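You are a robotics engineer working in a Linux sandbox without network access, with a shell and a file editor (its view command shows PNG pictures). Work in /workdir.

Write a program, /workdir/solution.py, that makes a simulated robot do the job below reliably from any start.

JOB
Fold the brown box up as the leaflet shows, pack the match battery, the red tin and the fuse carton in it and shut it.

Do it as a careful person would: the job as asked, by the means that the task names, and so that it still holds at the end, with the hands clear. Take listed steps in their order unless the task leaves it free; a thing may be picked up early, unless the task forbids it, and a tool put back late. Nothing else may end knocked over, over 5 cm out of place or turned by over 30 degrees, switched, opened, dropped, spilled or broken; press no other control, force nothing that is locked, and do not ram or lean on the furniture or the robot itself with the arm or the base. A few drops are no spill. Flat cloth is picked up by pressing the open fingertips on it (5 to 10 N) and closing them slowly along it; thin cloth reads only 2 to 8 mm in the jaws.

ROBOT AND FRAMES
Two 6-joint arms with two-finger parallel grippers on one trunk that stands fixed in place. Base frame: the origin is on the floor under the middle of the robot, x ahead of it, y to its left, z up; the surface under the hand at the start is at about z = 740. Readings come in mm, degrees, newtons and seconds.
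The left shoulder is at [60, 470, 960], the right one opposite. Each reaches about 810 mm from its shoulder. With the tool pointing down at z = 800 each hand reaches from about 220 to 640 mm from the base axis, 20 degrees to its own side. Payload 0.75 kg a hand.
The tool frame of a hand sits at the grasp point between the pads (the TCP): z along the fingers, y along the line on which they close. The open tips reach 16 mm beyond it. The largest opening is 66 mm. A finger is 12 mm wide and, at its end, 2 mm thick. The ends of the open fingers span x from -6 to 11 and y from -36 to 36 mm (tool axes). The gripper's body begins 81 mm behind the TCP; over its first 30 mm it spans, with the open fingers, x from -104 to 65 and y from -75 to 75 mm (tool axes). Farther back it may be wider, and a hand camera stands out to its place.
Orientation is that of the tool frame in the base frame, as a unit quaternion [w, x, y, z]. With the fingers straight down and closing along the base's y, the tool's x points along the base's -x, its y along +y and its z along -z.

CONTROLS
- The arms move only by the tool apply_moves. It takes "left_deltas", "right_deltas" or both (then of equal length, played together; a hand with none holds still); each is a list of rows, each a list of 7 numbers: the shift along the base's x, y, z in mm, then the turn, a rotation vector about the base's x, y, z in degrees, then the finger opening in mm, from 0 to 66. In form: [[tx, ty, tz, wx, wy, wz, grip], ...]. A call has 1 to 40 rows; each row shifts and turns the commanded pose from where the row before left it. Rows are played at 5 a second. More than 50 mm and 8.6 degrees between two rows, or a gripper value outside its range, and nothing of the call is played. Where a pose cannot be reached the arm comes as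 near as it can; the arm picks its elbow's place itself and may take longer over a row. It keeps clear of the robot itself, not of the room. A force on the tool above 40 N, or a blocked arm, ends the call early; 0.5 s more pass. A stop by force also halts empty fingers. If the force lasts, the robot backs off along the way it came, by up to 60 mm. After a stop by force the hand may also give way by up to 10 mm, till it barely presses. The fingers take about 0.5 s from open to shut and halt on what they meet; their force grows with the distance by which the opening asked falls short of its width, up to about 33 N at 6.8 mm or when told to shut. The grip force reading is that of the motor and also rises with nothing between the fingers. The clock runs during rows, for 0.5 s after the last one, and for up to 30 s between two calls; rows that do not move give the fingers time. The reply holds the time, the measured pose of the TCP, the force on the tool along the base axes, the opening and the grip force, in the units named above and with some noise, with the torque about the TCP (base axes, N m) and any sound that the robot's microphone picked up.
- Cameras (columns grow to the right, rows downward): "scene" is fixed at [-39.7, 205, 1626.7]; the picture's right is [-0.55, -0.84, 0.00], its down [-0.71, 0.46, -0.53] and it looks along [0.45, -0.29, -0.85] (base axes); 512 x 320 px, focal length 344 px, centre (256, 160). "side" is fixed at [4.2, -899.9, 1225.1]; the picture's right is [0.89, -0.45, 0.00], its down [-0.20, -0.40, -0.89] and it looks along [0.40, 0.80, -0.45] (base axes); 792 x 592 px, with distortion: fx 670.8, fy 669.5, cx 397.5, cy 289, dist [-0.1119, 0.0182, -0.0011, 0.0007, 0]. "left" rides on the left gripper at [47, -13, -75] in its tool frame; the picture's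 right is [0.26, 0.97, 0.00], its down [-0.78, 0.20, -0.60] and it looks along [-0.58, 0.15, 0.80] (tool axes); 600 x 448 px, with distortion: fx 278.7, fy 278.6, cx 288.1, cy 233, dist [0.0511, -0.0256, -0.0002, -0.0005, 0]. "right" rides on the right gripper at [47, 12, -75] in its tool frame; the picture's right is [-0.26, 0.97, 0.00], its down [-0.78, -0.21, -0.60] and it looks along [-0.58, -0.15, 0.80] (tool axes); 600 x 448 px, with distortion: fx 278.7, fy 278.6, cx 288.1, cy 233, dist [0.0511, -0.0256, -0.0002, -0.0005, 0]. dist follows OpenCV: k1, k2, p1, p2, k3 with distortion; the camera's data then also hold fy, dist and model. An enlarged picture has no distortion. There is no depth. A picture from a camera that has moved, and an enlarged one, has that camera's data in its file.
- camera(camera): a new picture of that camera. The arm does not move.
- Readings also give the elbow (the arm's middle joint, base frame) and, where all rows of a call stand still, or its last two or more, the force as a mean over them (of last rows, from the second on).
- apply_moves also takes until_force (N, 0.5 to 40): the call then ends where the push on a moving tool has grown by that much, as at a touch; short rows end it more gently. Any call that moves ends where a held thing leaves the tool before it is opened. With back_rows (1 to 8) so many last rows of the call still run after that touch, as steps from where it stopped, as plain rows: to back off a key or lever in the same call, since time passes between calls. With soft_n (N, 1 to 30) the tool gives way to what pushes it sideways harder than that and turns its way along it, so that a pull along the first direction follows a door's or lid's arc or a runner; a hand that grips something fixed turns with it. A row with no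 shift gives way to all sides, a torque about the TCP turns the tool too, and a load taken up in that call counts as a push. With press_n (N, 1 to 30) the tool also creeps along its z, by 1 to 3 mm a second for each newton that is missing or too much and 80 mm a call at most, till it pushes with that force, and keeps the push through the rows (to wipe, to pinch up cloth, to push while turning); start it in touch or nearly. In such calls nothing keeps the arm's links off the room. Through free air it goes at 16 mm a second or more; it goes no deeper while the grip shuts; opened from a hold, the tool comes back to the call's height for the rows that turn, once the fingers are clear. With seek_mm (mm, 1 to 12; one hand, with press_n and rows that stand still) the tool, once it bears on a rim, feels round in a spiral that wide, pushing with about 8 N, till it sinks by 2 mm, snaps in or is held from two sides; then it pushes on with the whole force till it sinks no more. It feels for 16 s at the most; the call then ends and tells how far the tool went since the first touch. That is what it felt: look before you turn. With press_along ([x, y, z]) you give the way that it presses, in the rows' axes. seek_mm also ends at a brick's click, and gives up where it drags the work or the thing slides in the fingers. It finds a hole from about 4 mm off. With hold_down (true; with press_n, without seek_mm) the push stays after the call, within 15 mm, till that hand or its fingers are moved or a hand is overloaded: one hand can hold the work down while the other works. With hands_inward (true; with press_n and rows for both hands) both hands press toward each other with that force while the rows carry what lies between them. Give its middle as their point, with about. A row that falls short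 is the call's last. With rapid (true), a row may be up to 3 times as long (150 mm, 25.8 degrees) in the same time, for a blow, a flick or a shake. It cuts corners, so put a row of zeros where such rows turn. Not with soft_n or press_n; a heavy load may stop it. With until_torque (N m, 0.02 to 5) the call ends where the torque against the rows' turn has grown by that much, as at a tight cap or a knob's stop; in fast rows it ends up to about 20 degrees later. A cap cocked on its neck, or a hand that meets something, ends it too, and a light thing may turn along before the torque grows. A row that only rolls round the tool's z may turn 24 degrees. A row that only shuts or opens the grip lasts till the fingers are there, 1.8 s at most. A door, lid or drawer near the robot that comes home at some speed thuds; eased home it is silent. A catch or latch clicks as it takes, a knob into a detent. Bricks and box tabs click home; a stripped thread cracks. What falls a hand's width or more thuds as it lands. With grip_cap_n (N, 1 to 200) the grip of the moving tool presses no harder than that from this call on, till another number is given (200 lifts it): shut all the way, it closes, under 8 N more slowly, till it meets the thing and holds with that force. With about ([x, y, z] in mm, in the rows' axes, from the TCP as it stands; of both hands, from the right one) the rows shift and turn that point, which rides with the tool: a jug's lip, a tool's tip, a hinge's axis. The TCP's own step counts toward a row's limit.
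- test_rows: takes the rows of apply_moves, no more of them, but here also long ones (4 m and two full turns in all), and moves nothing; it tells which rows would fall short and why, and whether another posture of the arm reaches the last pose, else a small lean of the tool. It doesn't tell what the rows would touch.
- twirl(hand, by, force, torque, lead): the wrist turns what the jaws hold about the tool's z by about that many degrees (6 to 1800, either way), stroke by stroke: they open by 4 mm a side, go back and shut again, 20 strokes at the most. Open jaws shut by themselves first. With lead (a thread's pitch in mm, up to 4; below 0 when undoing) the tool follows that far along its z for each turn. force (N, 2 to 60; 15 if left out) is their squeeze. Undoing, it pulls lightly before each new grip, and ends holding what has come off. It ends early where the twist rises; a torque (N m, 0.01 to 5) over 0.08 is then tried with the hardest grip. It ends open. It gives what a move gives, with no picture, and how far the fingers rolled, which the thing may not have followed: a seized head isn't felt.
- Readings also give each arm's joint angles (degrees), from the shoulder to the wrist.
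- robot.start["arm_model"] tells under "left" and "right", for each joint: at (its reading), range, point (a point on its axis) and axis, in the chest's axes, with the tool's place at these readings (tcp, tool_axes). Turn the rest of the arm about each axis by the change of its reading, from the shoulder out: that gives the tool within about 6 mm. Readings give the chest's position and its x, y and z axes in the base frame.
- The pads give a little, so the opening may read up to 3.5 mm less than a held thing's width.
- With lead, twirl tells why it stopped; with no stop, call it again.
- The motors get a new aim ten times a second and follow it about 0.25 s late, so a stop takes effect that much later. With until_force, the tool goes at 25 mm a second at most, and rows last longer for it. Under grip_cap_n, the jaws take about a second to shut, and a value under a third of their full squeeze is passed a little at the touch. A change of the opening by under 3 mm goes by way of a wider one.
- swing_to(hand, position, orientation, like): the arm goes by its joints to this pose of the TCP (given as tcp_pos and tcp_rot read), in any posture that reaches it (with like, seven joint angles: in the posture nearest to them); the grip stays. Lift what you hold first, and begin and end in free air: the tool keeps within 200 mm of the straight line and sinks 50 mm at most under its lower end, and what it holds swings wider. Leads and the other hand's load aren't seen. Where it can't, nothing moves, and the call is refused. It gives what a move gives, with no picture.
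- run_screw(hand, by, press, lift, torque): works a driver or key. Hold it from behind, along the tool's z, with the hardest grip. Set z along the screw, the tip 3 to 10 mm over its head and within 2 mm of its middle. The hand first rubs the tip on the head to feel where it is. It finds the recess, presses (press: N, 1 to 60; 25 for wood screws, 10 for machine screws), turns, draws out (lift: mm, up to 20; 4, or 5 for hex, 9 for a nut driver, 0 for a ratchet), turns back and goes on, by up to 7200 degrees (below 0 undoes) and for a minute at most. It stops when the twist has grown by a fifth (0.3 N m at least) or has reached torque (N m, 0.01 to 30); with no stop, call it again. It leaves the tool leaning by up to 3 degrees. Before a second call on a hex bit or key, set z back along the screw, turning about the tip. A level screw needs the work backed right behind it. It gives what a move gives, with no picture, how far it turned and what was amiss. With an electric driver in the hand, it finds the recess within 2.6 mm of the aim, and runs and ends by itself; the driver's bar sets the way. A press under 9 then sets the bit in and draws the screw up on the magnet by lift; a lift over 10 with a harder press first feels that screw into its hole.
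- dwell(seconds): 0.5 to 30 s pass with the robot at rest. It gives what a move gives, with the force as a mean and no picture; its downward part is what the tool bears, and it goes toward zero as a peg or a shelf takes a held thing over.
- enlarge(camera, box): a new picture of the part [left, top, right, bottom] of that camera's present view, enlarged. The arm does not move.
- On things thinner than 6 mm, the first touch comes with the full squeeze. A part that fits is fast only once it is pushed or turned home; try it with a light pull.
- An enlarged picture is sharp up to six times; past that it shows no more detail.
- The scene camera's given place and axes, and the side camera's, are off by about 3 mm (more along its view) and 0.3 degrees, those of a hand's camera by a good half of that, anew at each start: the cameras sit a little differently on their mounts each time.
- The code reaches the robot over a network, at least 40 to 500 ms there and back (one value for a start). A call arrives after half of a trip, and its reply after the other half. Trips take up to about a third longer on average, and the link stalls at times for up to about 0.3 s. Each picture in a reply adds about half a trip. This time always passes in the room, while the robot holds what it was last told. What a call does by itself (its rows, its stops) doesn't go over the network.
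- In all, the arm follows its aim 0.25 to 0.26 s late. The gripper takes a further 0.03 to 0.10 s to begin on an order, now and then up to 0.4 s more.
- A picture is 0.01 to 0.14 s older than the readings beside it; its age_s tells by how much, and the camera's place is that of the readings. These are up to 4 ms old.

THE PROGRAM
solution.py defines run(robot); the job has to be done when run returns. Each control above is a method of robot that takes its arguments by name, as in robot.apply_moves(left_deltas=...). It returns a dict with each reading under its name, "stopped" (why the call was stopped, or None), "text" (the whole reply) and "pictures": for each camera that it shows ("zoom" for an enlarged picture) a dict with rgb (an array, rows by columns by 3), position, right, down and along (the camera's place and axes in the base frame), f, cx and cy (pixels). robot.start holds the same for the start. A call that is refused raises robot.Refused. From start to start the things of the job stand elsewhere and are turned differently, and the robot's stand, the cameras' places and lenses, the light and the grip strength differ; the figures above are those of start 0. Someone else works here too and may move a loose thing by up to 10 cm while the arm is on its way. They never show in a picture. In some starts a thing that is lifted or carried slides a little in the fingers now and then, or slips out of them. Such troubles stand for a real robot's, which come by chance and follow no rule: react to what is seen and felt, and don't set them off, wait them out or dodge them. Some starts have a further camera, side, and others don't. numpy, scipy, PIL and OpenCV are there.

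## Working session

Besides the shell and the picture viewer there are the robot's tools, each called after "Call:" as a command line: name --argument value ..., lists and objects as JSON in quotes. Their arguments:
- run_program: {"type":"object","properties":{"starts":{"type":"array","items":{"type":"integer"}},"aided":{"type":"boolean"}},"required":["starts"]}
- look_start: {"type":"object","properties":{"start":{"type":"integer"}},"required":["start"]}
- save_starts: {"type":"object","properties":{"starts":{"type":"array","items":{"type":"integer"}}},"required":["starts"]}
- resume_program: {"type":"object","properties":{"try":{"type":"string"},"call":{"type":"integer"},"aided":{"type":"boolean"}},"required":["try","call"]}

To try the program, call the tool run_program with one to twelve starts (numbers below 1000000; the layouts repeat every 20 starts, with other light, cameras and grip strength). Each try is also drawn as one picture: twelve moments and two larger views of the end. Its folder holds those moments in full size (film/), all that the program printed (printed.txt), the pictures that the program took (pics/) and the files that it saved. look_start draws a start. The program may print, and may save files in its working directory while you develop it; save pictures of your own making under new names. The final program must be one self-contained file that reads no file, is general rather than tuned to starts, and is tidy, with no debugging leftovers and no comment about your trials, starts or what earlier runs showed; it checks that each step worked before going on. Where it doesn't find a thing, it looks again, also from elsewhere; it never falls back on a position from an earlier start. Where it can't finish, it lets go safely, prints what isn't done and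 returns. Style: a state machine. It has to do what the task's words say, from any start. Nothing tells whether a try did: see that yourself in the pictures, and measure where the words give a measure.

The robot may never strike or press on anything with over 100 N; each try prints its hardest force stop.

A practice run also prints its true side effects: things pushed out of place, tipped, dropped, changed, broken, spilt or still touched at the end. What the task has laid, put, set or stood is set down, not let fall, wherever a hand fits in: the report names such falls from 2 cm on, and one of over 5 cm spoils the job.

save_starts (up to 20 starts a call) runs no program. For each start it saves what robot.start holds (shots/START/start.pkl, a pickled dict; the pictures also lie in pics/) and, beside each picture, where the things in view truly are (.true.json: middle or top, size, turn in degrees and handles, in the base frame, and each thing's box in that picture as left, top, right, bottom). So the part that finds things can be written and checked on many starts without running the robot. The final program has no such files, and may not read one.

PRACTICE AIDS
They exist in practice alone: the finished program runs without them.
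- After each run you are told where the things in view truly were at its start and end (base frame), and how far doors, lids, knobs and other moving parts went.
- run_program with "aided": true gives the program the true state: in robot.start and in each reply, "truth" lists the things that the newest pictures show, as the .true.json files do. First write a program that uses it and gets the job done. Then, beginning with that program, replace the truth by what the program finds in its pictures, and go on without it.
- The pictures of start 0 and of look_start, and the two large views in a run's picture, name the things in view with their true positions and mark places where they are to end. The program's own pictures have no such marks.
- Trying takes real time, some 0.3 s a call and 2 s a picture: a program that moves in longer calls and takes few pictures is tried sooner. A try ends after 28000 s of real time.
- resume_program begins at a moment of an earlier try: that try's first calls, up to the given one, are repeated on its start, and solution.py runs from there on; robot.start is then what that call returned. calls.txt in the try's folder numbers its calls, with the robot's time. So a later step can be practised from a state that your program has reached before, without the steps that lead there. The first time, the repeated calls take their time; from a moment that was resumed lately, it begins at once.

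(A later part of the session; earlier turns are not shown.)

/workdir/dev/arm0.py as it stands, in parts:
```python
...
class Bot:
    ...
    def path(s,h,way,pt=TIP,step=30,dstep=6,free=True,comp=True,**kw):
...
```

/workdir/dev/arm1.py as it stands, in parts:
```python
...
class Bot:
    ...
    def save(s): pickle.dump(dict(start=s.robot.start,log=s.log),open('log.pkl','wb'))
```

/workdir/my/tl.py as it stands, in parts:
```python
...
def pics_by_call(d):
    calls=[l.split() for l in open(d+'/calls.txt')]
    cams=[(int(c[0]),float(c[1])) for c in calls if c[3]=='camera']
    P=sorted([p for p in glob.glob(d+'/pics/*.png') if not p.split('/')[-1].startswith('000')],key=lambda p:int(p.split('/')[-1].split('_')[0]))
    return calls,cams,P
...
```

```bash
cd /workdir; cat src/d_sight.py | grep -v '#D$'
```

```text
# ---------------------------------------------------------------- pictures

def sample(image, pixels, outside=0.0):
    return ndimage.map_coordinates(image, [pixels[..., 1], pixels[..., 0]], order=1, cval=outside)


def filled(shape, polygons):
    mask = np.zeros(shape, np.uint8)
    for polygon in polygons:
        cv2.fillPoly(mask, [np.round(np.clip(polygon, -2e3, 3e3) * 16).astype(np.int32)], 1, shift=4)
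    return mask


def islands(mask, seeds, anchors):
    """The patches of a mask that hold one of the seeds and none of the anchors."""
    patches, _ = ndimage.label(ndimage.binary_opening(mask, iterations=2))
    seeded, anchored = (np.isin(patches, patches[pixels & (patches > 0)]) for pixels in (seeds, anchors))
    free = mask & ~ndimage.binary_dilation(anchored, iterations=2)
    return ndimage.binary_propagation(seeded & ~anchored, mask=free)


class View:
    """A picture, its pixels sorted by colour, and its camera."""

    def __init__(self, picture, hand=None):
        self.focal = vec(picture["f"], picture.get("fy", picture["f"]))
        self.middle = vec(picture["cx"], picture["cy"])
        self.distortion = vec(*picture.get("dist", [0] * 5))
        self.place = vec(*picture["position"])
        self.axes = np.column_stack([picture[key] for key in ("right", "down", "along")])
        self.hand = hand
        if hand:
            place, turn = hand.read_pose
            self.joints = hand.joints
            self.place, self.axes = (self.place - place) @ turn, turn.T @ self.axes
        self.sort(picture["rgb"])

    def sort(self, rgb):
        r, g, b = np.moveaxis(cv2.GaussianBlur(rgb.astype(np.float32), (0, 0), .7), 2, 0)
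        mat = (g - r > .025 * (g + r) + 3.5) & (g > 1.1 * b)
        warm = (r > .95 * g) & (b < .86 * r) & (r > 45) & (r - b > 22)
        hue = (g - b) / np.maximum(r - b, 1)
        red = warm & (hue < .3) & (r - b > 35)
        yellow = warm & (b < np.minimum(hue - .3, .54) * g)
        card = warm & ~red & ~yellow
        plain = ~(mat | red | yellow | card)
        hull = cv2.convexHull(np.int32(np.argwhere(ndimage.binary_opening(mat, iterations=2))[:, ::-1]))
        self.table = filled(mat.shape, [] if hull is None else [hull[:, 0]])
        dark = ~mat & (np.maximum(r, g) < .7 * np.median(np.r_[g[mat], 120]))
        self.warmth = r - g
        self.mat, self.red, self.yellow, self.card, self.plain = np.float32([mat, red, yellow, card, plain])
        self.pale = np.float32(card & (b > .7 * r))
        self.black = np.float32(self.black_things(plain, dark) & ~mat)

    def black_things(self, plain, dark):
        """What is black and lies apart from the fingers and the room, with the label that it bears."""
        anchors, within = np.pad(np.zeros_like(dark)[1:-1, 1:-1], 1, constant_values=True), True
        if self.hand:
            anchors, within = anchors | self.fingers(dark.shape), self.table > 0
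        seeds = ndimage.binary_opening(dark, iterations=2)
        things = islands(plain & within, seeds, anchors) | islands(dark & within, seeds, anchors)
        return ndimage.binary_fill_holes(ndimage.binary_closing(things, iterations=4))

    def fingers(self, shape):
        """Pixels that lie on the hand's own fingers."""
        lines = [np.array([vec(4, side * (self.hand.gap / 2 + 2), z) for z in (8, -30)]) for side in (1, -1)]
        return filled(shape, [self.project(line, (self.place, self.axes)) for line in lines]) > 0

    def pose(self, errors=None):
        if not self.hand:
            return self.place, self.axes
        errors = self.hand.errors if errors is None else errors
        place, turn = self.hand.actual(self.joints, errors)
        return place + turn @ (self.place + errors[MOUNT]), turn @ turn_by(errors[AIM]) @ self.axes

    def project(self, points, pose=None):
        """Pixels; points behind or far beside the camera come to lie well outside the picture."""
        place, axes = pose or self.pose()
        seen = (points - place) @ axes
        depth = np.maximum(seen[..., 2], np.linalg.norm(seen[..., :2], axis=-1) / 2.2 + 1e-6)
        x, y = seen[..., 0] / depth, seen[..., 1] / depth
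        k1, k2, p1, p2, k3 = self.distortion
        r = np.minimum(x * x + y * y, 2)
        grow = 1 + r * (k1 + r * (k2 + r * k3))
        return self.middle + self.focal * np.stack([x * grow + 2 * p1 * x * y + p2 * (r + 2 * x * x),
                                                    y * grow + 2 * p2 * x * y + p1 * (r + 2 * y * y)], -1)

    def cover(self, thing):
        """The part of the picture that a thing fills."""
        pose, parts = self.pose(), np.arange(4)[:, None] / 4
        return filled(self.mat.shape, [
            self.project((a[:, None] + parts * (np.roll(a, -1, 0) - a)[:, None]).reshape(-1, 3), pose)
            for a in thing.corners()])

    def from_above(self, images, centre, cell, half):
        """Images of this view laid onto the level of a centre, in a square around it."""
        steps = np.arange(-half, half + 1) * cell
        pixels = np.float32(self.project(centre + steps[:, None, None] * Y + steps[:, None] * X))
        return [cv2.remap(image, pixels, None, cv2.INTER_LINEAR) for image in images]

    def shadow(self, thing, centre, cell, half):
        """The part of such a square that a thing hides."""
        eye = self.pose()[0]
        cast = [eye + (a - eye) * (centre[2] - eye[2]) / np.minimum(a[:, 2:] - eye[2], -20)
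                for a in thing.corners()]
        return filled((2 * half + 1,) * 2, [(a - centre)[:, :2] / cell + half for a in cast])

    def edges(self, pixels, normals, reach):
        """Where the card ends and the mat begins, along each normal; NaN where that is not seen."""
        steps = np.arange(-reach - 4, reach + 4.1, .5)
        line = pixels[:, None] + steps[:, None] * normals[:, None]
        warmth, card, mat = (sample(image, line) for image in (self.warmth, self.card, self.mat))
        k = np.arange(8, len(steps) - 9)
        outside = warmth[:, k + 7]
        half = (outside + np.maximum(warmth[:, k - 6], 0)) / 2
        before, after = warmth[:, k] - half, warmth[:, k + 1] - half
        crossing = (before > 0) & (after <= 0) & (card[:, k - 7] > .5) & (mat[:, k + 7] > .5)
        offsets = np.where(crossing, steps[k] + .5 * before / np.maximum(before - after, 1e-6), np.inf)
        nearest = offsets[np.arange(len(pixels)), abs(offsets).argmin(1)]
        return np.where(np.isfinite(nearest), nearest, np.nan)


def search(thing, views, radius, turns, cell):
    """The place within a radius, and the turn, at which a thing's shape best fits the views.

    The score is 1 where all of the thing and of the ground around it is seen in every view.
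    """
    points = np.concatenate(thing.corners())
    centre = vec(*thing.centre[:2], points[:, 2].mean() if isinstance(thing, Item) else TABLE)
    extent = np.linalg.norm(points - centre, axis=1).max()
    rim, half, reach = max(2, int(extent / 12 / cell)), int((1.2 * extent + 25) / cell), int(radius / cell)
    maps = [view.from_above(thing.shades(view), centre, cell, half + reach) for view in views]
    best = -np.inf, thing
    for turn in turns:
        turned, scores = thing.moved(thing.centre, thing.yaw + turn), 0
        for view, images in zip(views, maps):
            inside = view.shadow(turned, centre, cell, half)
            beside = cv2.dilate(inside, np.ones((3, 3)), iterations=rim) - inside
            for image, mask in zip(images, (inside, beside)):
                scores += cv2.matchTemplate(image, np.float32(mask / max(1, mask.sum())), cv2.TM_CCORR)
        row, column = np.unravel_index(scores.argmax(), scores.shape)
        score = scores[row, column] / (2 * len(views))
        if score > best[0]:
            best = score, turned.moved(thing.centre + cell * vec(column - reach, row - reach, 0), turned.yaw)
    return best


def rim_points():
    """Points along the edges of all panels: the panel's number, the point and the outward normal."""
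    numbers, points, normals = [], [], []
    for number, panel in enumerate(PANELS.values()):
        corners = np.array(panel.outline, float)
        for a, b in zip(corners, np.roll(corners, -1, 0)):
            count = int(norm(b - a) / 6)
            along = unit(b - a)
            normal = vec(along[1], -along[0]) * np.sign(cv2.contourArea(np.float32(corners), True))
            for part in (np.arange(count) + .5) / max(count, 1):
                numbers.append(number)
                points.append([*(a + (b - a) * part), CARD / 2])
                normals.append([*normal, 0])
    return np.array(numbers), np.array(points), np.array(normals)


RIM_PANEL, RIM, RIM_NORMAL = rim_points()


def placed(box, panels, points):
    turns, shifts = (np.array(part)[panels] for part in zip(*box.frames().values()))
    return np.einsum("nij,nj->ni", turns, points) + shifts


class Outline:
    """Points of the box's outline against the mat, paired with where a view shows them."""

    def __init__(self, view, box, reach):
        pose = view.pose()
        points = placed(box, RIM_PANEL, RIM)
        face, outward = (placed(box, RIM_PANEL, RIM + way) - points for way in (Z, RIM_NORMAL))
        tangent = np.cross(face, outward)
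        across = np.cross(points - pose[0], tangent)
        across /= np.linalg.norm(across, axis=1, keepdims=True)
        across *= np.sign((across * outward).sum(1, keepdims=True))
        edge = np.sign((across * face).sum(1, keepdims=True)) * CARD / 2
        points += edge * face
        pixels = view.project(points, pose)
        along = view.project(points + tangent, pose) - pixels
        normals = along[:, ::-1] * [1, -1] / (np.linalg.norm(along, axis=1, keepdims=True) + 1e-9)
        normals *= np.sign((normals * (view.project(points + across, pose) - pixels)).sum(1, keepdims=True))
        covered = view.cover(box)
        free = np.flatnonzero(np.all([sample(covered, pixels + step * normals, 1) == 0
                                      for step in (2, 4, 6, min(reach, 16))], 0))
        pixels, normals = pixels[free], normals[free]
        offsets = view.edges(pixels, normals, reach)
        found = np.isfinite(offsets)
        line = pixels + np.linspace(-reach, reach, 7)[:, None, None] * normals
        on_mat, on_card = (np.all(sample(image, line) > .5, 0) for image in (view.mat, view.card - view.pale))
        self.belied = int(((on_mat | on_card) & ~found).sum())
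        self.view, self.panels, self.normals = view, RIM_PANEL[free[found]], normals[found]
        self.points = (RIM + edge * Z)[free[found]]
        self.pixels = pixels[found] + offsets[found, None] * self.normals
        self.scale = ((points[free[found]] - pose[0]) @ pose[1][:, 2]) / view.focal[0]

    def misses(self, box, errors):
        """By how many mm the picture's edge lies outside each point."""
        pixels = self.view.project(placed(box, self.panels, self.points), self.view.pose(errors))
        return (((self.pixels - pixels) * self.normals).sum(1) - errors[BLOOM]) * self.scale


LID_SHAPES = [(0, 0), (20, 10), (40, 25), (55, 40), (90, 90)]      # of the back wall and the lid, at rest


class Sight:
    """Finds things with the hands' cameras, and learns the hands' errors from the box's outline."""

    NOISE = 2.5                           # mm, of one point of the outline; they err together

    def __init__(self, link):
        self.link, self.hands = link, [link.left, link.right]
        self.mount = {hand: View(link.robot.start["pictures"][hand.name], hand) for hand in self.hands}
        self.forget()

    def forget(self):
        self.doubt = np.diag(np.tile(ERROR_SPREAD, 2) ** 2)
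        for hand in self.hands:
            hand.errors = np.zeros(len(ERROR_SPREAD))

    def picture(self, hand):
        return View(self.link.robot.camera(camera=hand.name)["pictures"][hand.name], hand)

    def fixed_views(self):
        return [View(self.link.robot.camera(camera=name)["pictures"][name])
                for name in self.link.robot.start["pictures"] if name not in ("left", "right")]

    def view_from(self, hand, eye, target, across, haste=.7):
        """A picture from as near the eye as the hand gets, the target just over the fingers in it.

        To spare the wrist a degree of turning, the camera may stay off by `haste` mm.
        """
        mount, gaze, wrist = self.mount[hand], unit(vec(0, -.3, 1)), haste * hand.joints[5]
        eye = vec(np.clip(eye[0], 235, 460), hand.sign * min(hand.sign * eye[1], 40), eye[2])
        home = unit((hand.shoulder - eye) * [1, 1, 0])
        lowest = max(TABLE + 190, min(self.link.clear_height + 80, eye[2] - 1))
        shifts = [back * home - down * Z for back in range(-90, 520, 30) for down in (0, 40, 80)]
        best = np.inf, None, None
        for shift in sorted(shifts, key=norm):
            if norm(shift) < best[0] and eye[2] + shift[2] > lowest:
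                along = unit(target - eye - shift)
                for flip in (1, -1):
                    right = flip * unit(across - (across @ along) * along)
                    turn = (np.column_stack([right, np.cross(along, right), along])
                            @ np.array([X, np.cross(gaze, X), gaze]) @ mount.axes.T)
                    if hand.reaches(eye + shift, turn, 8, mount.place):
                        turning = abs(hand.solve(eye + shift, turn, mount.place)[5] - wrist)
                        cost = norm(shift) + haste * turning
                        if cost < best[0]:
                            best = cost, eye + shift + turn @ (TIP - mount.place), turn
        if best[1] is not None:
            hand.travel(*best[1:], OPEN)
        return self.picture(hand)

    def adjust(self, box, views, spread, reaches):
        """Fit the box's place, the angles in `spread` and the hands' errors to the outline."""
        names, size = list(spread), len(ERROR_SPREAD)
        count = 3 + len(names)
        prior = np.r_[box.centre[:2], box.yaw, [box.angle[name] for name in names],
                      self.hands[0].errors, self.hands[1].errors]
        weight = np.diag(np.r_[vec(30, 30, 8, *spread.values()) ** -2, np.zeros(2 * size)])
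        weight[count:, count:] = np.linalg.inv(self.doubt)

        def shaped(x):
            return box.moved(x[:2], x[2]).bent(**dict(zip(names, x[3:count])))

        def linearised(outline, x):
            first = count + size * self.hands.index(outline.view.hand)
            misses = outline.misses(shaped(x), x[first:first + size])
            slopes = np.zeros((len(x), len(misses)))
            for i in [*range(count), *range(first, first + size)]:
                y = x + .01 * np.eye(len(x))[i]
                slopes[i] = (outline.misses(shaped(y), y[first:first + size]) - misses) / .01
            return misses, slopes.T

        x = prior
        for reach in reaches:
            misses, slopes = map(np.concatenate, zip(*[linearised(Outline(view, shaped(x), reach), x)
                                                       for view in views]))
            change = np.zeros(len(x))
            for _ in range(8):
                trust = self.NOISE ** -2 / (1 + ((misses + slopes @ change) / max(1, reach / 4)) ** 2)
                information = slopes.T @ (trust[:, None] * slopes) + weight
                change = -np.linalg.solve(information, slopes.T @ (trust * misses) + weight @ (x - prior))
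            x = x + change
            self.hands[0].errors, self.hands[1].errors = x[count:].reshape(2, size)
        return shaped(x), np.linalg.inv(information)[count:, count:]

    @staticmethod
    def agreement(box, views, reach=6, within=2.5):
        """How many points of the outline the views bear out, and how many they belie."""
        outlines = [Outline(view, box, reach) for view in views]
        misses = np.concatenate([o.misses(box, o.view.hand.errors) for o in outlines])
        near = int((abs(misses) < within).sum())
        return near, len(misses) - near + sum(o.belied for o in outlines)

    def fit(self, box, views, loose=(), reaches=(12, 8, 5, 5)):
        """The box as the views show it, or None; the loose panels may stand at any angle."""
        before, expected = [hand.errors for hand in self.hands], box.angle
        spread = {name: 12 if name in loose else 4 for name in PANELS if name in loose or box.angle[name]}
        for _ in range(2 if loose else 1):
            for name in loose:
                box = self.swung(box, views, name, expected[name])
            self.hands[0].errors, self.hands[1].errors = before
            box, doubt = self.adjust(box, views, spread, reaches)
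        seen, belied = self.agreement(box, views)
        if seen > max(30, 2.5 * belied):
            self.doubt = doubt + np.diag(np.tile(ERROR_SPREAD / 50, 2) ** 2)
            return box
        self.hands[0].errors, self.hands[1].errors = before
        return None

    @staticmethod
    def covered(box, views):
        """How much more card than mat the box covers; beside the table the floor may look like card."""
        return sum(float((view.cover(box) * view.table * (view.card - view.mat)).sum()) for view in views)

    def swung(self, box, views, name, expected):
        """The box with one panel at the angle at which it covers the card best."""
        return max([box.bent(**{name: angle}) for angle in (expected, *range(0, 115, 6))],
                   key=lambda bent: self.covered(bent, views) - 3 * abs(bent.angle[name] - expected))

    def opened(self, box, views):
        """The box at the place, and with back wall and lid at the angles, where it covers the card best."""
        def best(places, shapes):
            boxes = [box.moved(box.at(u, v), box.yaw + turn).bent(back=back, lid=lid)
                     for u, v, turn in places for back, lid in shapes]
            return max(boxes, key=lambda choice: self.covered(choice, views) + 10 * choice.raised)

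        shapes = [(back, lid) for back, lid in product(range(0, 91, 10), repeat=2) if abs(back - lid) <= 40]
        box = best(product(range(-60, 61, 30), range(-120, 121, 30), [0]), LID_SHAPES)
        for step in (16, 16, 8, 4):
            box = best([(0, 0, 0)], shapes)
            box = best(product((-step, 0, step), (-step, 0, step), (-step / 3, 0, step / 3)),
                       [(box.angle["back"], box.angle["lid"])])
        return box

    def confirm(self, hand, thing):
        """Make sure, just before touching a thing, that it still lies where it was seen."""
        view = self.picture(hand)
        if isinstance(thing, Box):
            seen, belied = self.agreement(thing, [view], 16, 7)
            stayed = belied <= max(12, seen)
        else:
            score, found = search(thing, [view], 24, (0,), 2)
            stayed = score > .25 and norm(found.centre - thing.centre) < 10
        if not stayed:
            raise Trouble("a thing is no longer where it was seen")
```

```bash
cd /workdir; sed -n '/def squash/,/def leave/p;/^def twist_ear/,/^def drag/p' src/e_fold.py | head -90; python3 - <<'EOF'
import sys; sys.path.insert(0,'my')
from tl import *
rows=[]
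for d,ts in (('runs/107_start98',(410,525)),('runs/107_start100',(237,254)),('runs/107_start101',(375,506))):
    calls,cams,P=pics_by_call(d); assert len(cams)==len(P)
    for t in ts:
        k=max(j for j,c in enumerate(cams) if c[1]<=t+.6 and 'right' in P[j] )
        rows+=[(d[-8:]+f' {cams[j][1]} c{cams[j][0]}',P[j]) for j in (k-1,k)]
W=Image.new('RGB',(450*4,336*3))
for i,(n,p) in enumerate(rows):
    im=Image.open(p).convert('RGB').resize((450,336)); ImageDraw.Draw(im).text((4,4),n+' '+p[-13:],fill=(255,255,0)); W.paste(im,(450*(i%4),336*(i//4)))
W.save('my/f107.png')
EOF
```

```text
    def squash(self, angle, force):
        """From astride the upright panel, stand the inner tip well inside and press the panel over."""
        hand, inset, wide = self.hand, self.length + 2, self.inner(OPEN)
        foot = vec(*hand.at()[:2], self.line[2])
        spot = foot - inset * self.out
        hand.bear(Goal(foot + 7 * Z, self.turn(0), rows=2), Goal(grip=OPEN, rows=3),
                  grip_cap_n=FULL_GRIP)
        hand.move(Goal(spot + 6 * Z, self.turn(2), tool=wide, rows=2))
        hand.push(Goal(spot, tool=wide), Goal(force=-18 * Z, tool=wide, rows=2))
        self.note("wide")  #D
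        anchor = self.anchor
        hinge = anchor + (inset - 2) * self.out - CARD / 2 * Z

        def on_panel(a, radius=None):
            radius = radius or inset * sin(min(a - 85, 44))
            return (hinge + radius * (cos(a) * self.out + sin(a) * Z)
                    + CARD / 2 * (sin(a) * self.out - cos(a) * Z))

        def anchored(a, press=18, rows=1):
            span = on_panel(a) - anchor
            gap = norm(span) - 2
            return Goal(anchor, self.turn(max(2, atan2(span[2], span @ self.out))), gap, -press * Z,
                        tool=self.inner(gap), rows=rows)

        hand.bear(Goal(anchor, None, 58, -18 * Z, tool=self.inner(58)),
                  *[anchored(a) for a in (95, 110, 120, 130)], swing=4, persist=True)
        self.note("130")  #D
        hand.push(*[anchored(a, force, 2) for a in (137, 144, 151)], persist=True)
        self.note("151")  #D
        hinge = hinge + (hand.at(self.outer(hand.gap)) - on_panel(151)) * [1, 1, 0]
        hand.push(*[Goal(on_panel(a), self.turn(1.1 * (177 - a)), 22, -force * Z, tool=self.outer(22), rows=2)
                    for a in np.arange(158, angle + 1, 5.6)], swing=4, persist=True)
        self.note("squashed")  #D
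        hand.bear(*[Goal(on_panel(a, 32), self.turn(roll), 16, tool=self.outer(16), rows=2)
                    for a, roll in ((135, 36), (115, 20), (95, 3))], persist=True)
        self.note("back")  #D

    def pinch(self, rest, height, confirm=lambda: None):
        """Take hold of a panel that stands, which also sets it upright."""
        hand, lean = self.hand, self.length * cos(rest) / 2 * self.out
        hand.travel(self.line + lean + 70 * Z, self.turn(0), 50)
        confirm()
        hand.settle(self.line + lean + 58 * Z, self.turn(0), within=4)
        hand.move(Goal(self.line + lean + height * Z), Goal(self.line + height * Z, grip=20),
                  Goal(grip=0, rows=2), step=20)
        self.note("pinched")  #D
        return hand.pinches

    def hauled(self, box, there, height, lean):
        """The goal for a pinch on this wall that draws the box to another place."""
        point = self.line + height * (cos(lean) * Z - sin(lean) * self.out)
        return Goal(there.at(*box.local(point)), about_z(there.yaw - box.yaw) @ self.turn(lean))

    def leave(self):
def twist_ear(hand, box, name, most=164):
    """Pinch an ear from above and swing it in, well past the square. Tells the angle that it keeps."""
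    across, along = np.sign(PANELS[name].pivot)
    radius, height, rest = 48, 30, box.angle[name]
    hinge = box.at(102.5 * across, 83 * along, height)

    def swung(angle, flip, lift=0, **more):
        way = box.way(-across * sin(angle), along * cos(angle))
        return Goal(hinge + radius * way + lift * Z, upright(flip * way), **more)

    def winding(flip):
        goals = [swung(angle, flip) for angle in np.linspace(-6, most, 10)]
        return abs(np.unwrap([hand.solve(goal.point, goal.turn)[5] for goal in goals], period=360)).max()

    def holds():
        return hand.pinches and hand.gap < CARD + 1.5

    flip = min((1, -1), key=winding)
    first = swung(rest - 4, flip)
    hand.travel(first.point + 32 * Z, first.turn, 44)
    hand.settle(first.point + 28 * Z, first.turn, within=3)
    hand.move(first, step=14)
    hand.settle(first.point, first.turn, within=4)
    hand.push(Goal(grip=20), Goal(grip=0, rows=2))
    note("held", hand)  #D
    angle = rest
    for stop in (80, 125, most):
        if holds() and stop > angle:
            rest = max(rest, .7 * (angle - 24))
            hand.move(*[swung(a, flip, 2) for a in np.linspace(angle, stop, 6)[1:]], swing=7.5)
            angle = stop
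            note("twisted", hand)  #D
    if holds():
        rest = 88
        hand.move(*[swung(a, flip, 1) for a in (135, 120, 105, 92)], swing=7.5)
    hand.move(Goal(grip=22, rows=2))
```

View /workdir/my/f107.png

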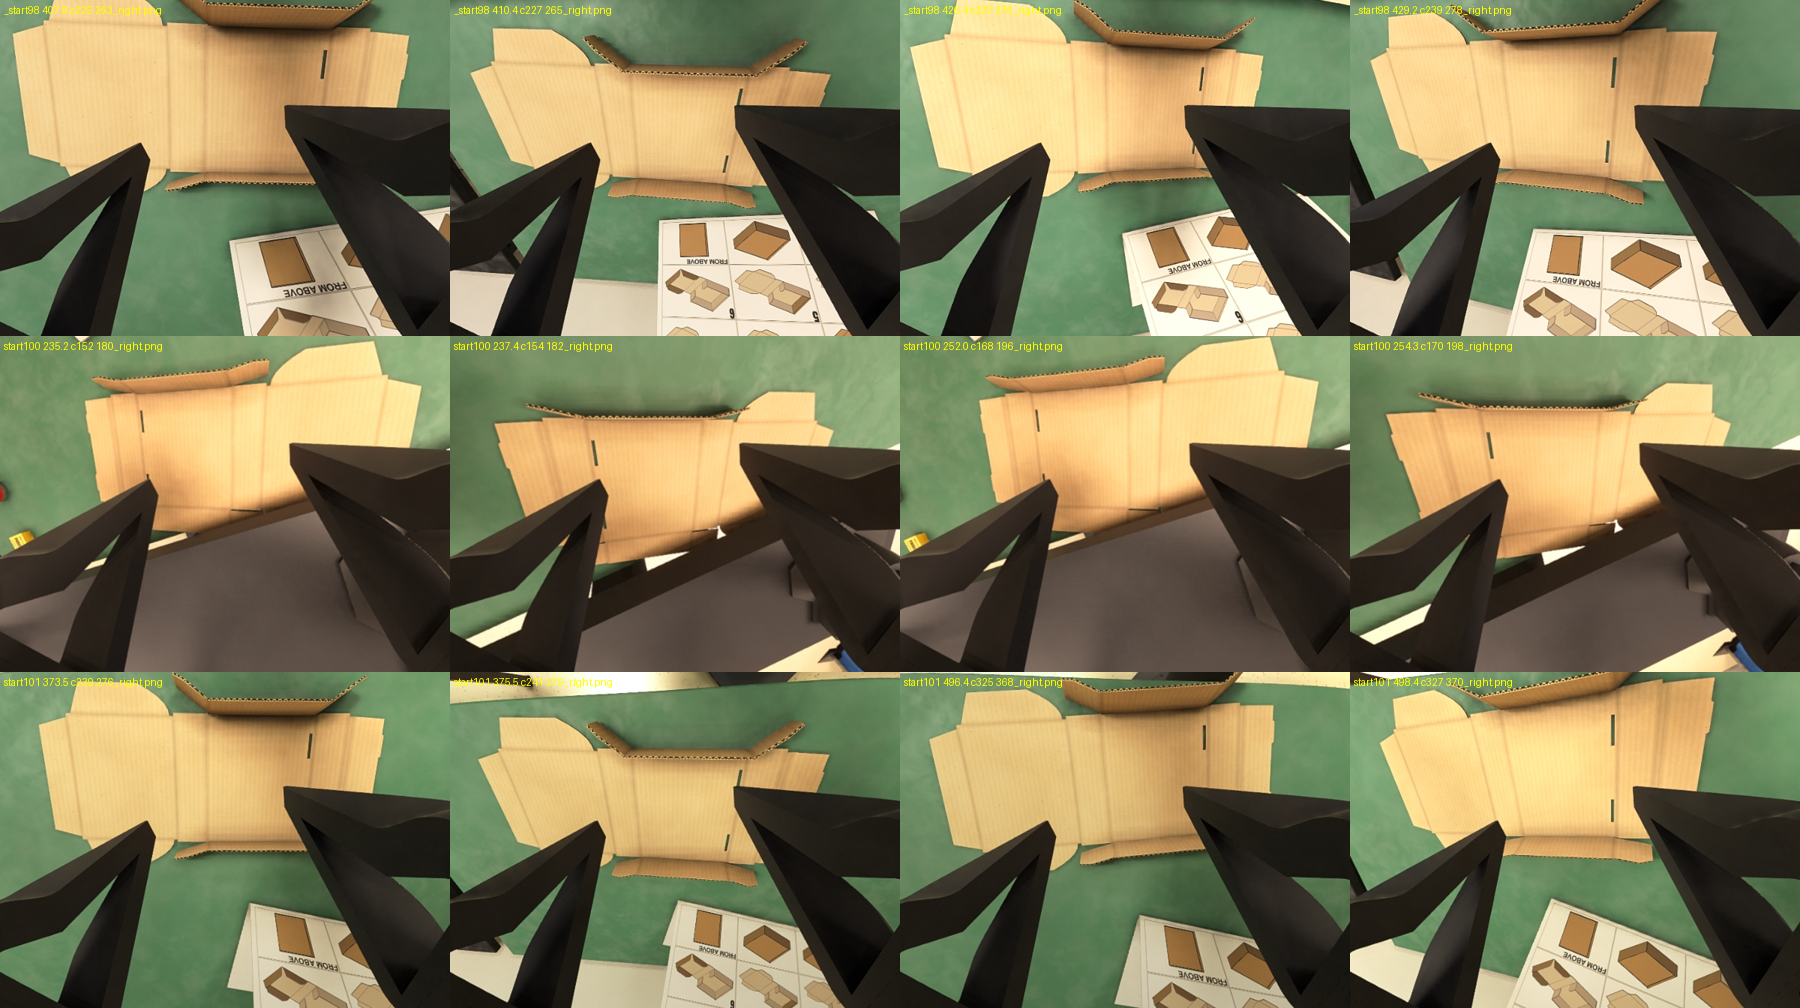

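```bash
cd /workdir; wc -l src/*; cat mk.sh fin.sh; cat src/d_sight.py
```

```text
    86 src/a_geom.py
   148 src/b_blank.py
   323 src/c_arm.py
   358 src/d_sight.py
   415 src/e_fold.py
   267 src/f_pack.py
   425 src/g_job.py
     7 src/t1.py
     7 src/t2.py
     7 src/t3.py
    12 src/t4.py
    11 src/t5.py
    10 src/t6.py
    10 src/t7.py
     8 src/t8.py
    67 src/z_dev.py
  2161 total
# usage: sh mk.sh [STOP] [run call]
cd /workdir/src; cat a_*.py b_*.py c_*.py d_*.py e_*.py f_*.py g_*.py z_dev.py > ../solution.py; cd ..
[ -n "$1" ] && echo "STOP='$1'" >> solution.py
[ -n "$2" ] && echo "RESUME=('$2',$3)" >> solution.py
python3 -m py_compile solution.py; python3 -m pyflakes solution.py 2>/dev/null | head
# final build: no dev lines
cd /workdir/src; cat a_*.py b_*.py c_*.py d_*.py e_*.py f_*.py g_*.py | grep -v '#D$' > ../solution.py; cd ..
python3 -m py_compile solution.py; python3 -m pyflakes solution.py 2>/dev/null | head; awk 'length>110{print FILENAME": "FNR" long "length}' solution.py; grep -n "say(\|note(\|#D" solution.py

# ---------------------------------------------------------------- pictures

def sample(image, pixels, outside=0.0):
    return ndimage.map_coordinates(image, [pixels[..., 1], pixels[..., 0]], order=1, cval=outside)


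def filled(shape, polygons):
    mask = np.zeros(shape, np.uint8)
    for polygon in polygons:
        cv2.fillPoly(mask, [np.round(np.clip(polygon, -2e3, 3e3) * 16).astype(np.int32)], 1, shift=4)
    return mask


def islands(mask, seeds, anchors):
    """The patches of a mask that hold one of the seeds and none of the anchors."""
    patches, _ = ndimage.label(ndimage.binary_opening(mask, iterations=2))
    seeded, anchored = (np.isin(patches, patches[pixels & (patches > 0)]) for pixels in (seeds, anchors))
    free = mask & ~ndimage.binary_dilation(anchored, iterations=2)
    return ndimage.binary_propagation(seeded & ~anchored, mask=free)


class View:
    """A picture, its pixels sorted by colour, and its camera."""

    def __init__(self, picture, hand=None):
        self.focal = vec(picture["f"], picture.get("fy", picture["f"]))
        self.middle = vec(picture["cx"], picture["cy"])
        self.distortion = vec(*picture.get("dist", [0] * 5))
        self.place = vec(*picture["position"])
        self.axes = np.column_stack([picture[key] for key in ("right", "down", "along")])
        self.hand = hand
        if hand:
            place, turn = hand.read_pose
            self.joints = hand.joints
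            self.place, self.axes = (self.place - place) @ turn, turn.T @ self.axes
        self.rgb = picture["rgb"]  #D
        self.sort(picture["rgb"])

    def sort(self, rgb):
        r, g, b = np.moveaxis(cv2.GaussianBlur(rgb.astype(np.float32), (0, 0), .7), 2, 0)
        mat = (g - r > .025 * (g + r) + 3.5) & (g > 1.1 * b)
        warm = (r > .95 * g) & (b < .86 * r) & (r > 45) & (r - b > 22)
        hue = (g - b) / np.maximum(r - b, 1)
        red = warm & (hue < .3) & (r - b > 35)
        yellow = warm & (b < np.minimum(hue - .3, .54) * g)
        card = warm & ~red & ~yellow
        plain = ~(mat | red | yellow | card)
        hull = cv2.convexHull(np.int32(np.argwhere(ndimage.binary_opening(mat, iterations=2))[:, ::-1]))
        self.table = filled(mat.shape, [] if hull is None else [hull[:, 0]])
        dark = ~mat & (np.maximum(r, g) < .7 * np.median(np.r_[g[mat], 120]))
        self.warmth = r - g
        self.mat, self.red, self.yellow, self.card, self.plain = np.float32([mat, red, yellow, card, plain])
        self.pale = np.float32(card & (b > .7 * r))
        self.black = np.float32(self.black_things(plain, dark) & ~mat)

    def black_things(self, plain, dark):
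        """What is black and lies apart from the fingers and the room, with the label that it bears."""
        anchors, within = np.pad(np.zeros_like(dark)[1:-1, 1:-1], 1, constant_values=True), True
        if self.hand:
            anchors, within = anchors | self.fingers(dark.shape), self.table > 0
        seeds = ndimage.binary_opening(dark, iterations=2)
        things = islands(plain & within, seeds, anchors) | islands(dark & within, seeds, anchors)
        return ndimage.binary_fill_holes(ndimage.binary_closing(things, iterations=4))

    def fingers(self, shape):
        """Pixels that lie on the hand's own fingers."""
        lines = [np.array([vec(4, side * (self.hand.gap / 2 + 2), z) for z in (8, -30)]) for side in (1, -1)]
        return filled(shape, [self.project(line, (self.place, self.axes)) for line in lines]) > 0

    def pose(self, errors=None):
        if not self.hand:
            return self.place, self.axes
        errors = self.hand.errors if errors is None else errors
        place, turn = self.hand.actual(self.joints, errors)
        return place + turn @ (self.place + errors[MOUNT]), turn @ turn_by(errors[AIM]) @ self.axes

    def project(self, points, pose=None):
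        """Pixels; points behind or far beside the camera come to lie well outside the picture."""
        place, axes = pose or self.pose()
        seen = (points - place) @ axes
        depth = np.maximum(seen[..., 2], np.linalg.norm(seen[..., :2], axis=-1) / 2.2 + 1e-6)
        x, y = seen[..., 0] / depth, seen[..., 1] / depth
        k1, k2, p1, p2, k3 = self.distortion
        r = np.minimum(x * x + y * y, 2)
        grow = 1 + r * (k1 + r * (k2 + r * k3))
        return self.middle + self.focal * np.stack([x * grow + 2 * p1 * x * y + p2 * (r + 2 * x * x),
                                                    y * grow + 2 * p2 * x * y + p1 * (r + 2 * y * y)], -1)

    def cover(self, thing):
        """The part of the picture that a thing fills."""
        pose, parts = self.pose(), np.arange(4)[:, None] / 4
        return filled(self.mat.shape, [
            self.project((a[:, None] + parts * (np.roll(a, -1, 0) - a)[:, None]).reshape(-1, 3), pose)
            for a in thing.corners()])

    def from_above(self, images, centre, cell, half):
        """Images of this view laid onto the level of a centre, in a square around it."""
        steps = np.arange(-half, half + 1) * cell
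        pixels = np.float32(self.project(centre + steps[:, None, None] * Y + steps[:, None] * X))
        return [cv2.remap(image, pixels, None, cv2.INTER_LINEAR) for image in images]

    def shadow(self, thing, centre, cell, half):
        """The part of such a square that a thing hides."""
        eye = self.pose()[0]
        cast = [eye + (a - eye) * (centre[2] - eye[2]) / np.minimum(a[:, 2:] - eye[2], -20)
                for a in thing.corners()]
        return filled((2 * half + 1,) * 2, [(a - centre)[:, :2] / cell + half for a in cast])

    def edges(self, pixels, normals, reach):
        """Where the card ends and the mat begins, along each normal; NaN where that is not seen."""
        steps = np.arange(-reach - 4, reach + 4.1, .5)
        line = pixels[:, None] + steps[:, None] * normals[:, None]
        warmth, card, mat = (sample(image, line) for image in (self.warmth, self.card, self.mat))
        k = np.arange(8, len(steps) - 9)
        outside = warmth[:, k + 7]
        half = (outside + np.maximum(warmth[:, k - 6], 0)) / 2
        before, after = warmth[:, k] - half, warmth[:, k + 1] - half
        crossing = (before > 0) & (after <= 0) & (card[:, k - 7] > .5) & (mat[:, k + 7] > .5)
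        offsets = np.where(crossing, steps[k] + .5 * before / np.maximum(before - after, 1e-6), np.inf)
        nearest = offsets[np.arange(len(pixels)), abs(offsets).argmin(1)]
        return np.where(np.isfinite(nearest), nearest, np.nan)


def search(thing, views, radius, turns, cell):
    """The place within a radius, and the turn, at which a thing's shape best fits the views.

    The score is 1 where all of the thing and of the ground around it is seen in every view.
    """
    points = np.concatenate(thing.corners())
    centre = vec(*thing.centre[:2], points[:, 2].mean() if isinstance(thing, Item) else TABLE)
    extent = np.linalg.norm(points - centre, axis=1).max()
    rim, half, reach = max(2, int(extent / 12 / cell)), int((1.2 * extent + 25) / cell), int(radius / cell)
    maps = [view.from_above(thing.shades(view), centre, cell, half + reach) for view in views]
    best = -np.inf, thing
    for turn in turns:
        turned, scores = thing.moved(thing.centre, thing.yaw + turn), 0
        for view, images in zip(views, maps):
            inside = view.shadow(turned, centre, cell, half)
            beside = cv2.dilate(inside, np.ones((3, 3)), iterations=rim) - inside
            for image, mask in zip(images, (inside, beside)):
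                scores += cv2.matchTemplate(image, np.float32(mask / max(1, mask.sum())), cv2.TM_CCORR)
        row, column = np.unravel_index(scores.argmax(), scores.shape)
        score = scores[row, column] / (2 * len(views))
        if score > best[0]:
            best = score, turned.moved(thing.centre + cell * vec(column - reach, row - reach, 0), turned.yaw)
    return best


def rim_points():
    """Points along the edges of all panels: the panel's number, the point and the outward normal."""
    numbers, points, normals = [], [], []
    for number, panel in enumerate(PANELS.values()):
        corners = np.array(panel.outline, float)
        for a, b in zip(corners, np.roll(corners, -1, 0)):
            count = int(norm(b - a) / 6)
            along = unit(b - a)
            normal = vec(along[1], -along[0]) * np.sign(cv2.contourArea(np.float32(corners), True))
            for part in (np.arange(count) + .5) / max(count, 1):
                numbers.append(number)
                points.append([*(a + (b - a) * part), CARD / 2])
                normals.append([*normal, 0])
    return np.array(numbers), np.array(points), np.array(normals)


RIM_PANEL, RIM, RIM_NORMAL = rim_points()


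def placed(box, panels, points):
    turns, shifts = (np.array(part)[panels] for part in zip(*box.frames().values()))
    return np.einsum("nij,nj->ni", turns, points) + shifts


class Outline:
    """Points of the box's outline against the mat, paired with where a view shows them."""

    def __init__(self, view, box, reach):
        pose = view.pose()
        points = placed(box, RIM_PANEL, RIM)
        face, outward = (placed(box, RIM_PANEL, RIM + way) - points for way in (Z, RIM_NORMAL))
        tangent = np.cross(face, outward)
        across = np.cross(points - pose[0], tangent)
        across /= np.linalg.norm(across, axis=1, keepdims=True)
        across *= np.sign((across * outward).sum(1, keepdims=True))
        edge = np.sign((across * face).sum(1, keepdims=True)) * CARD / 2
        points += edge * face
        pixels = view.project(points, pose)
        along = view.project(points + tangent, pose) - pixels
        normals = along[:, ::-1] * [1, -1] / (np.linalg.norm(along, axis=1, keepdims=True) + 1e-9)
        normals *= np.sign((normals * (view.project(points + across, pose) - pixels)).sum(1, keepdims=True))
        covered = view.cover(box)
        free = np.flatnonzero(np.all([sample(covered, pixels + step * normals, 1) == 0
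                                      for step in (2, 4, 6, min(reach, 16))], 0))
        pixels, normals = pixels[free], normals[free]
        offsets = view.edges(pixels, normals, reach)
        found = np.isfinite(offsets)
        line = pixels + np.linspace(-reach, reach, 7)[:, None, None] * normals
        on_mat, on_card = (np.all(sample(image, line) > .5, 0) for image in (view.mat, view.card - view.pale))
        self.belied = int(((on_mat | on_card) & ~found).sum())
        self.view, self.panels, self.normals = view, RIM_PANEL[free[found]], normals[found]
        self.points = (RIM + edge * Z)[free[found]]
        self.pixels = pixels[found] + offsets[found, None] * self.normals
        self.scale = ((points[free[found]] - pose[0]) @ pose[1][:, 2]) / view.focal[0]

    def misses(self, box, errors):
        """By how many mm the picture's edge lies outside each point."""
        pixels = self.view.project(placed(box, self.panels, self.points), self.view.pose(errors))
        return (((self.pixels - pixels) * self.normals).sum(1) - errors[BLOOM]) * self.scale


LID_SHAPES = [(0, 0), (20, 10), (40, 25), (55, 40), (90, 90)]      # of the back wall and the lid, at rest


class Sight:
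    """Finds things with the hands' cameras, and learns the hands' errors from the box's outline."""

    NOISE = 2.5                           # mm, of one point of the outline; they err together

    def __init__(self, link):
        self.link, self.hands = link, [link.left, link.right]
        self.mount = {hand: View(link.robot.start["pictures"][hand.name], hand) for hand in self.hands}
        self.forget()

    def forget(self):
        self.doubt = np.diag(np.tile(ERROR_SPREAD, 2) ** 2)
        for hand in self.hands:
            hand.errors = np.zeros(len(ERROR_SPREAD))

    def picture(self, hand):
        return View(self.link.robot.camera(camera=hand.name)["pictures"][hand.name], hand)

    def fixed_views(self):
        return [View(self.link.robot.camera(camera=name)["pictures"][name])
                for name in self.link.robot.start["pictures"] if name not in ("left", "right")]

    def view_from(self, hand, eye, target, across, haste=.7):
        """A picture from as near the eye as the hand gets, the target just over the fingers in it.

        To spare the wrist a degree of turning, the camera may stay off by `haste` mm.
        """
        mount, gaze, wrist = self.mount[hand], unit(vec(0, -.3, 1)), haste * hand.joints[5]
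        eye = vec(np.clip(eye[0], 235, 460), hand.sign * min(hand.sign * eye[1], 40), eye[2])
        home = unit((hand.shoulder - eye) * [1, 1, 0])
        lowest = max(TABLE + 190, min(self.link.clear_height + 80, eye[2] - 1))
        shifts = [back * home - down * Z for back in range(-90, 520, 30) for down in (0, 40, 80)]
        best = np.inf, None, None
        for shift in sorted(shifts, key=norm):
            if norm(shift) < best[0] and eye[2] + shift[2] > lowest:
                along = unit(target - eye - shift)
                for flip in (1, -1):
                    right = flip * unit(across - (across @ along) * along)
                    turn = (np.column_stack([right, np.cross(along, right), along])
                            @ np.array([X, np.cross(gaze, X), gaze]) @ mount.axes.T)
                    if hand.reaches(eye + shift, turn, 8, mount.place):
                        turning = abs(hand.solve(eye + shift, turn, mount.place)[5] - wrist)
                        cost = norm(shift) + haste * turning
                        if cost < best[0]:
                            best = cost, eye + shift + turn @ (TIP - mount.place), turn
        if best[1] is not None:
            hand.travel(*best[1:], OPEN)
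        return self.picture(hand)

    def adjust(self, box, views, spread, reaches):
        """Fit the box's place, the angles in `spread` and the hands' errors to the outline."""
        names, size = list(spread), len(ERROR_SPREAD)
        count = 3 + len(names)
        prior = np.r_[box.centre[:2], box.yaw, [box.angle[name] for name in names],
                      self.hands[0].errors, self.hands[1].errors]
        weight = np.diag(np.r_[vec(30, 30, 8, *spread.values()) ** -2, np.zeros(2 * size)])
        weight[count:, count:] = np.linalg.inv(self.doubt)

        def shaped(x):
            return box.moved(x[:2], x[2]).bent(**dict(zip(names, x[3:count])))

        def linearised(outline, x):
            first = count + size * self.hands.index(outline.view.hand)
            misses = outline.misses(shaped(x), x[first:first + size])
            slopes = np.zeros((len(x), len(misses)))
            for i in [*range(count), *range(first, first + size)]:
                y = x + .01 * np.eye(len(x))[i]
                slopes[i] = (outline.misses(shaped(y), y[first:first + size]) - misses) / .01
            return misses, slopes.T

        x = prior
        for reach in reaches:
            misses, slopes = map(np.concatenate, zip(*[linearised(Outline(view, shaped(x), reach), x)
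                                                       for view in views]))
            change = np.zeros(len(x))
            for _ in range(8):
                trust = self.NOISE ** -2 / (1 + ((misses + slopes @ change) / max(1, reach / 4)) ** 2)
                information = slopes.T @ (trust[:, None] * slopes) + weight
                change = -np.linalg.solve(information, slopes.T @ (trust * misses) + weight @ (x - prior))
            x = x + change
            self.hands[0].errors, self.hands[1].errors = x[count:].reshape(2, size)
        return shaped(x), np.linalg.inv(information)[count:, count:]

    @staticmethod
    def agreement(box, views, reach=6, within=2.5):
        """How many points of the outline the views bear out, and how many they belie."""
        outlines = [Outline(view, box, reach) for view in views]
        misses = np.concatenate([o.misses(box, o.view.hand.errors) for o in outlines])
        near = int((abs(misses) < within).sum())
        say("   agree", near, len(misses) - near, sum(o.belied for o in outlines), "mm %.1f" % np.median(np.r_[abs(misses), 0]))  #D
        return near, len(misses) - near + sum(o.belied for o in outlines)

    def fit(self, box, views, loose=(), reaches=(12, 8, 5, 5)):
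        """The box as the views show it, or None; the loose panels may stand at any angle."""
        before, expected = [hand.errors for hand in self.hands], box.angle
        spread = {name: 12 if name in loose else 4 for name in PANELS if name in loose or box.angle[name]}
        for _ in range(2 if loose else 1):
            for name in loose:
                box = self.swung(box, views, name, expected[name])
            self.hands[0].errors, self.hands[1].errors = before
            box, doubt = self.adjust(box, views, spread, reaches)
        seen, belied = self.agreement(box, views)
        if seen > max(30, 2.5 * belied):
            self.doubt = doubt + np.diag(np.tile(ERROR_SPREAD / 50, 2) ** 2)
            return box
        self.hands[0].errors, self.hands[1].errors = before
        return None

    @staticmethod
    def covered(box, views):
        """How much more card than mat the box covers; beside the table the floor may look like card."""
        return sum(float((view.cover(box) * view.table * (view.card - view.mat)).sum()) for view in views)

    def swung(self, box, views, name, expected):
        """The box with one panel at the angle at which it covers the card best."""
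        return max([box.bent(**{name: angle}) for angle in (expected, *range(0, 115, 6))],
                   key=lambda bent: self.covered(bent, views) - 3 * abs(bent.angle[name] - expected))

    def opened(self, box, views):
        """The box at the place, and with back wall and lid at the angles, where it covers the card best."""
        def best(places, shapes):
            boxes = [box.moved(box.at(u, v), box.yaw + turn).bent(back=back, lid=lid)
                     for u, v, turn in places for back, lid in shapes]
            return max(boxes, key=lambda choice: self.covered(choice, views) + 10 * choice.raised)

        shapes = [(back, lid) for back, lid in product(range(0, 91, 10), repeat=2) if abs(back - lid) <= 40]
        box = best(product(range(-60, 61, 30), range(-120, 121, 30), [0]), LID_SHAPES)
        for step in (16, 16, 8, 4):
            box = best([(0, 0, 0)], shapes)
            box = best(product((-step, 0, step), (-step, 0, step), (-step / 3, 0, step / 3)),
                       [(box.angle["back"], box.angle["lid"])])
        return box

    def confirm(self, hand, thing):
        """Make sure, just before touching a thing, that it still lies where it was seen."""
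        view = self.picture(hand)
        if isinstance(thing, Box):
            seen, belied = self.agreement(thing, [view], 16, 7)
            stayed = belied <= max(12, seen)
        else:
            score, found = search(thing, [view], 24, (0,), 2)
            say("   glance %.2f" % score, found.centre - thing.centre)  #D
            stayed = score > .25 and norm(found.centre - thing.centre) < 10
        if not stayed:
            raise Trouble("a thing is no longer where it was seen")
```

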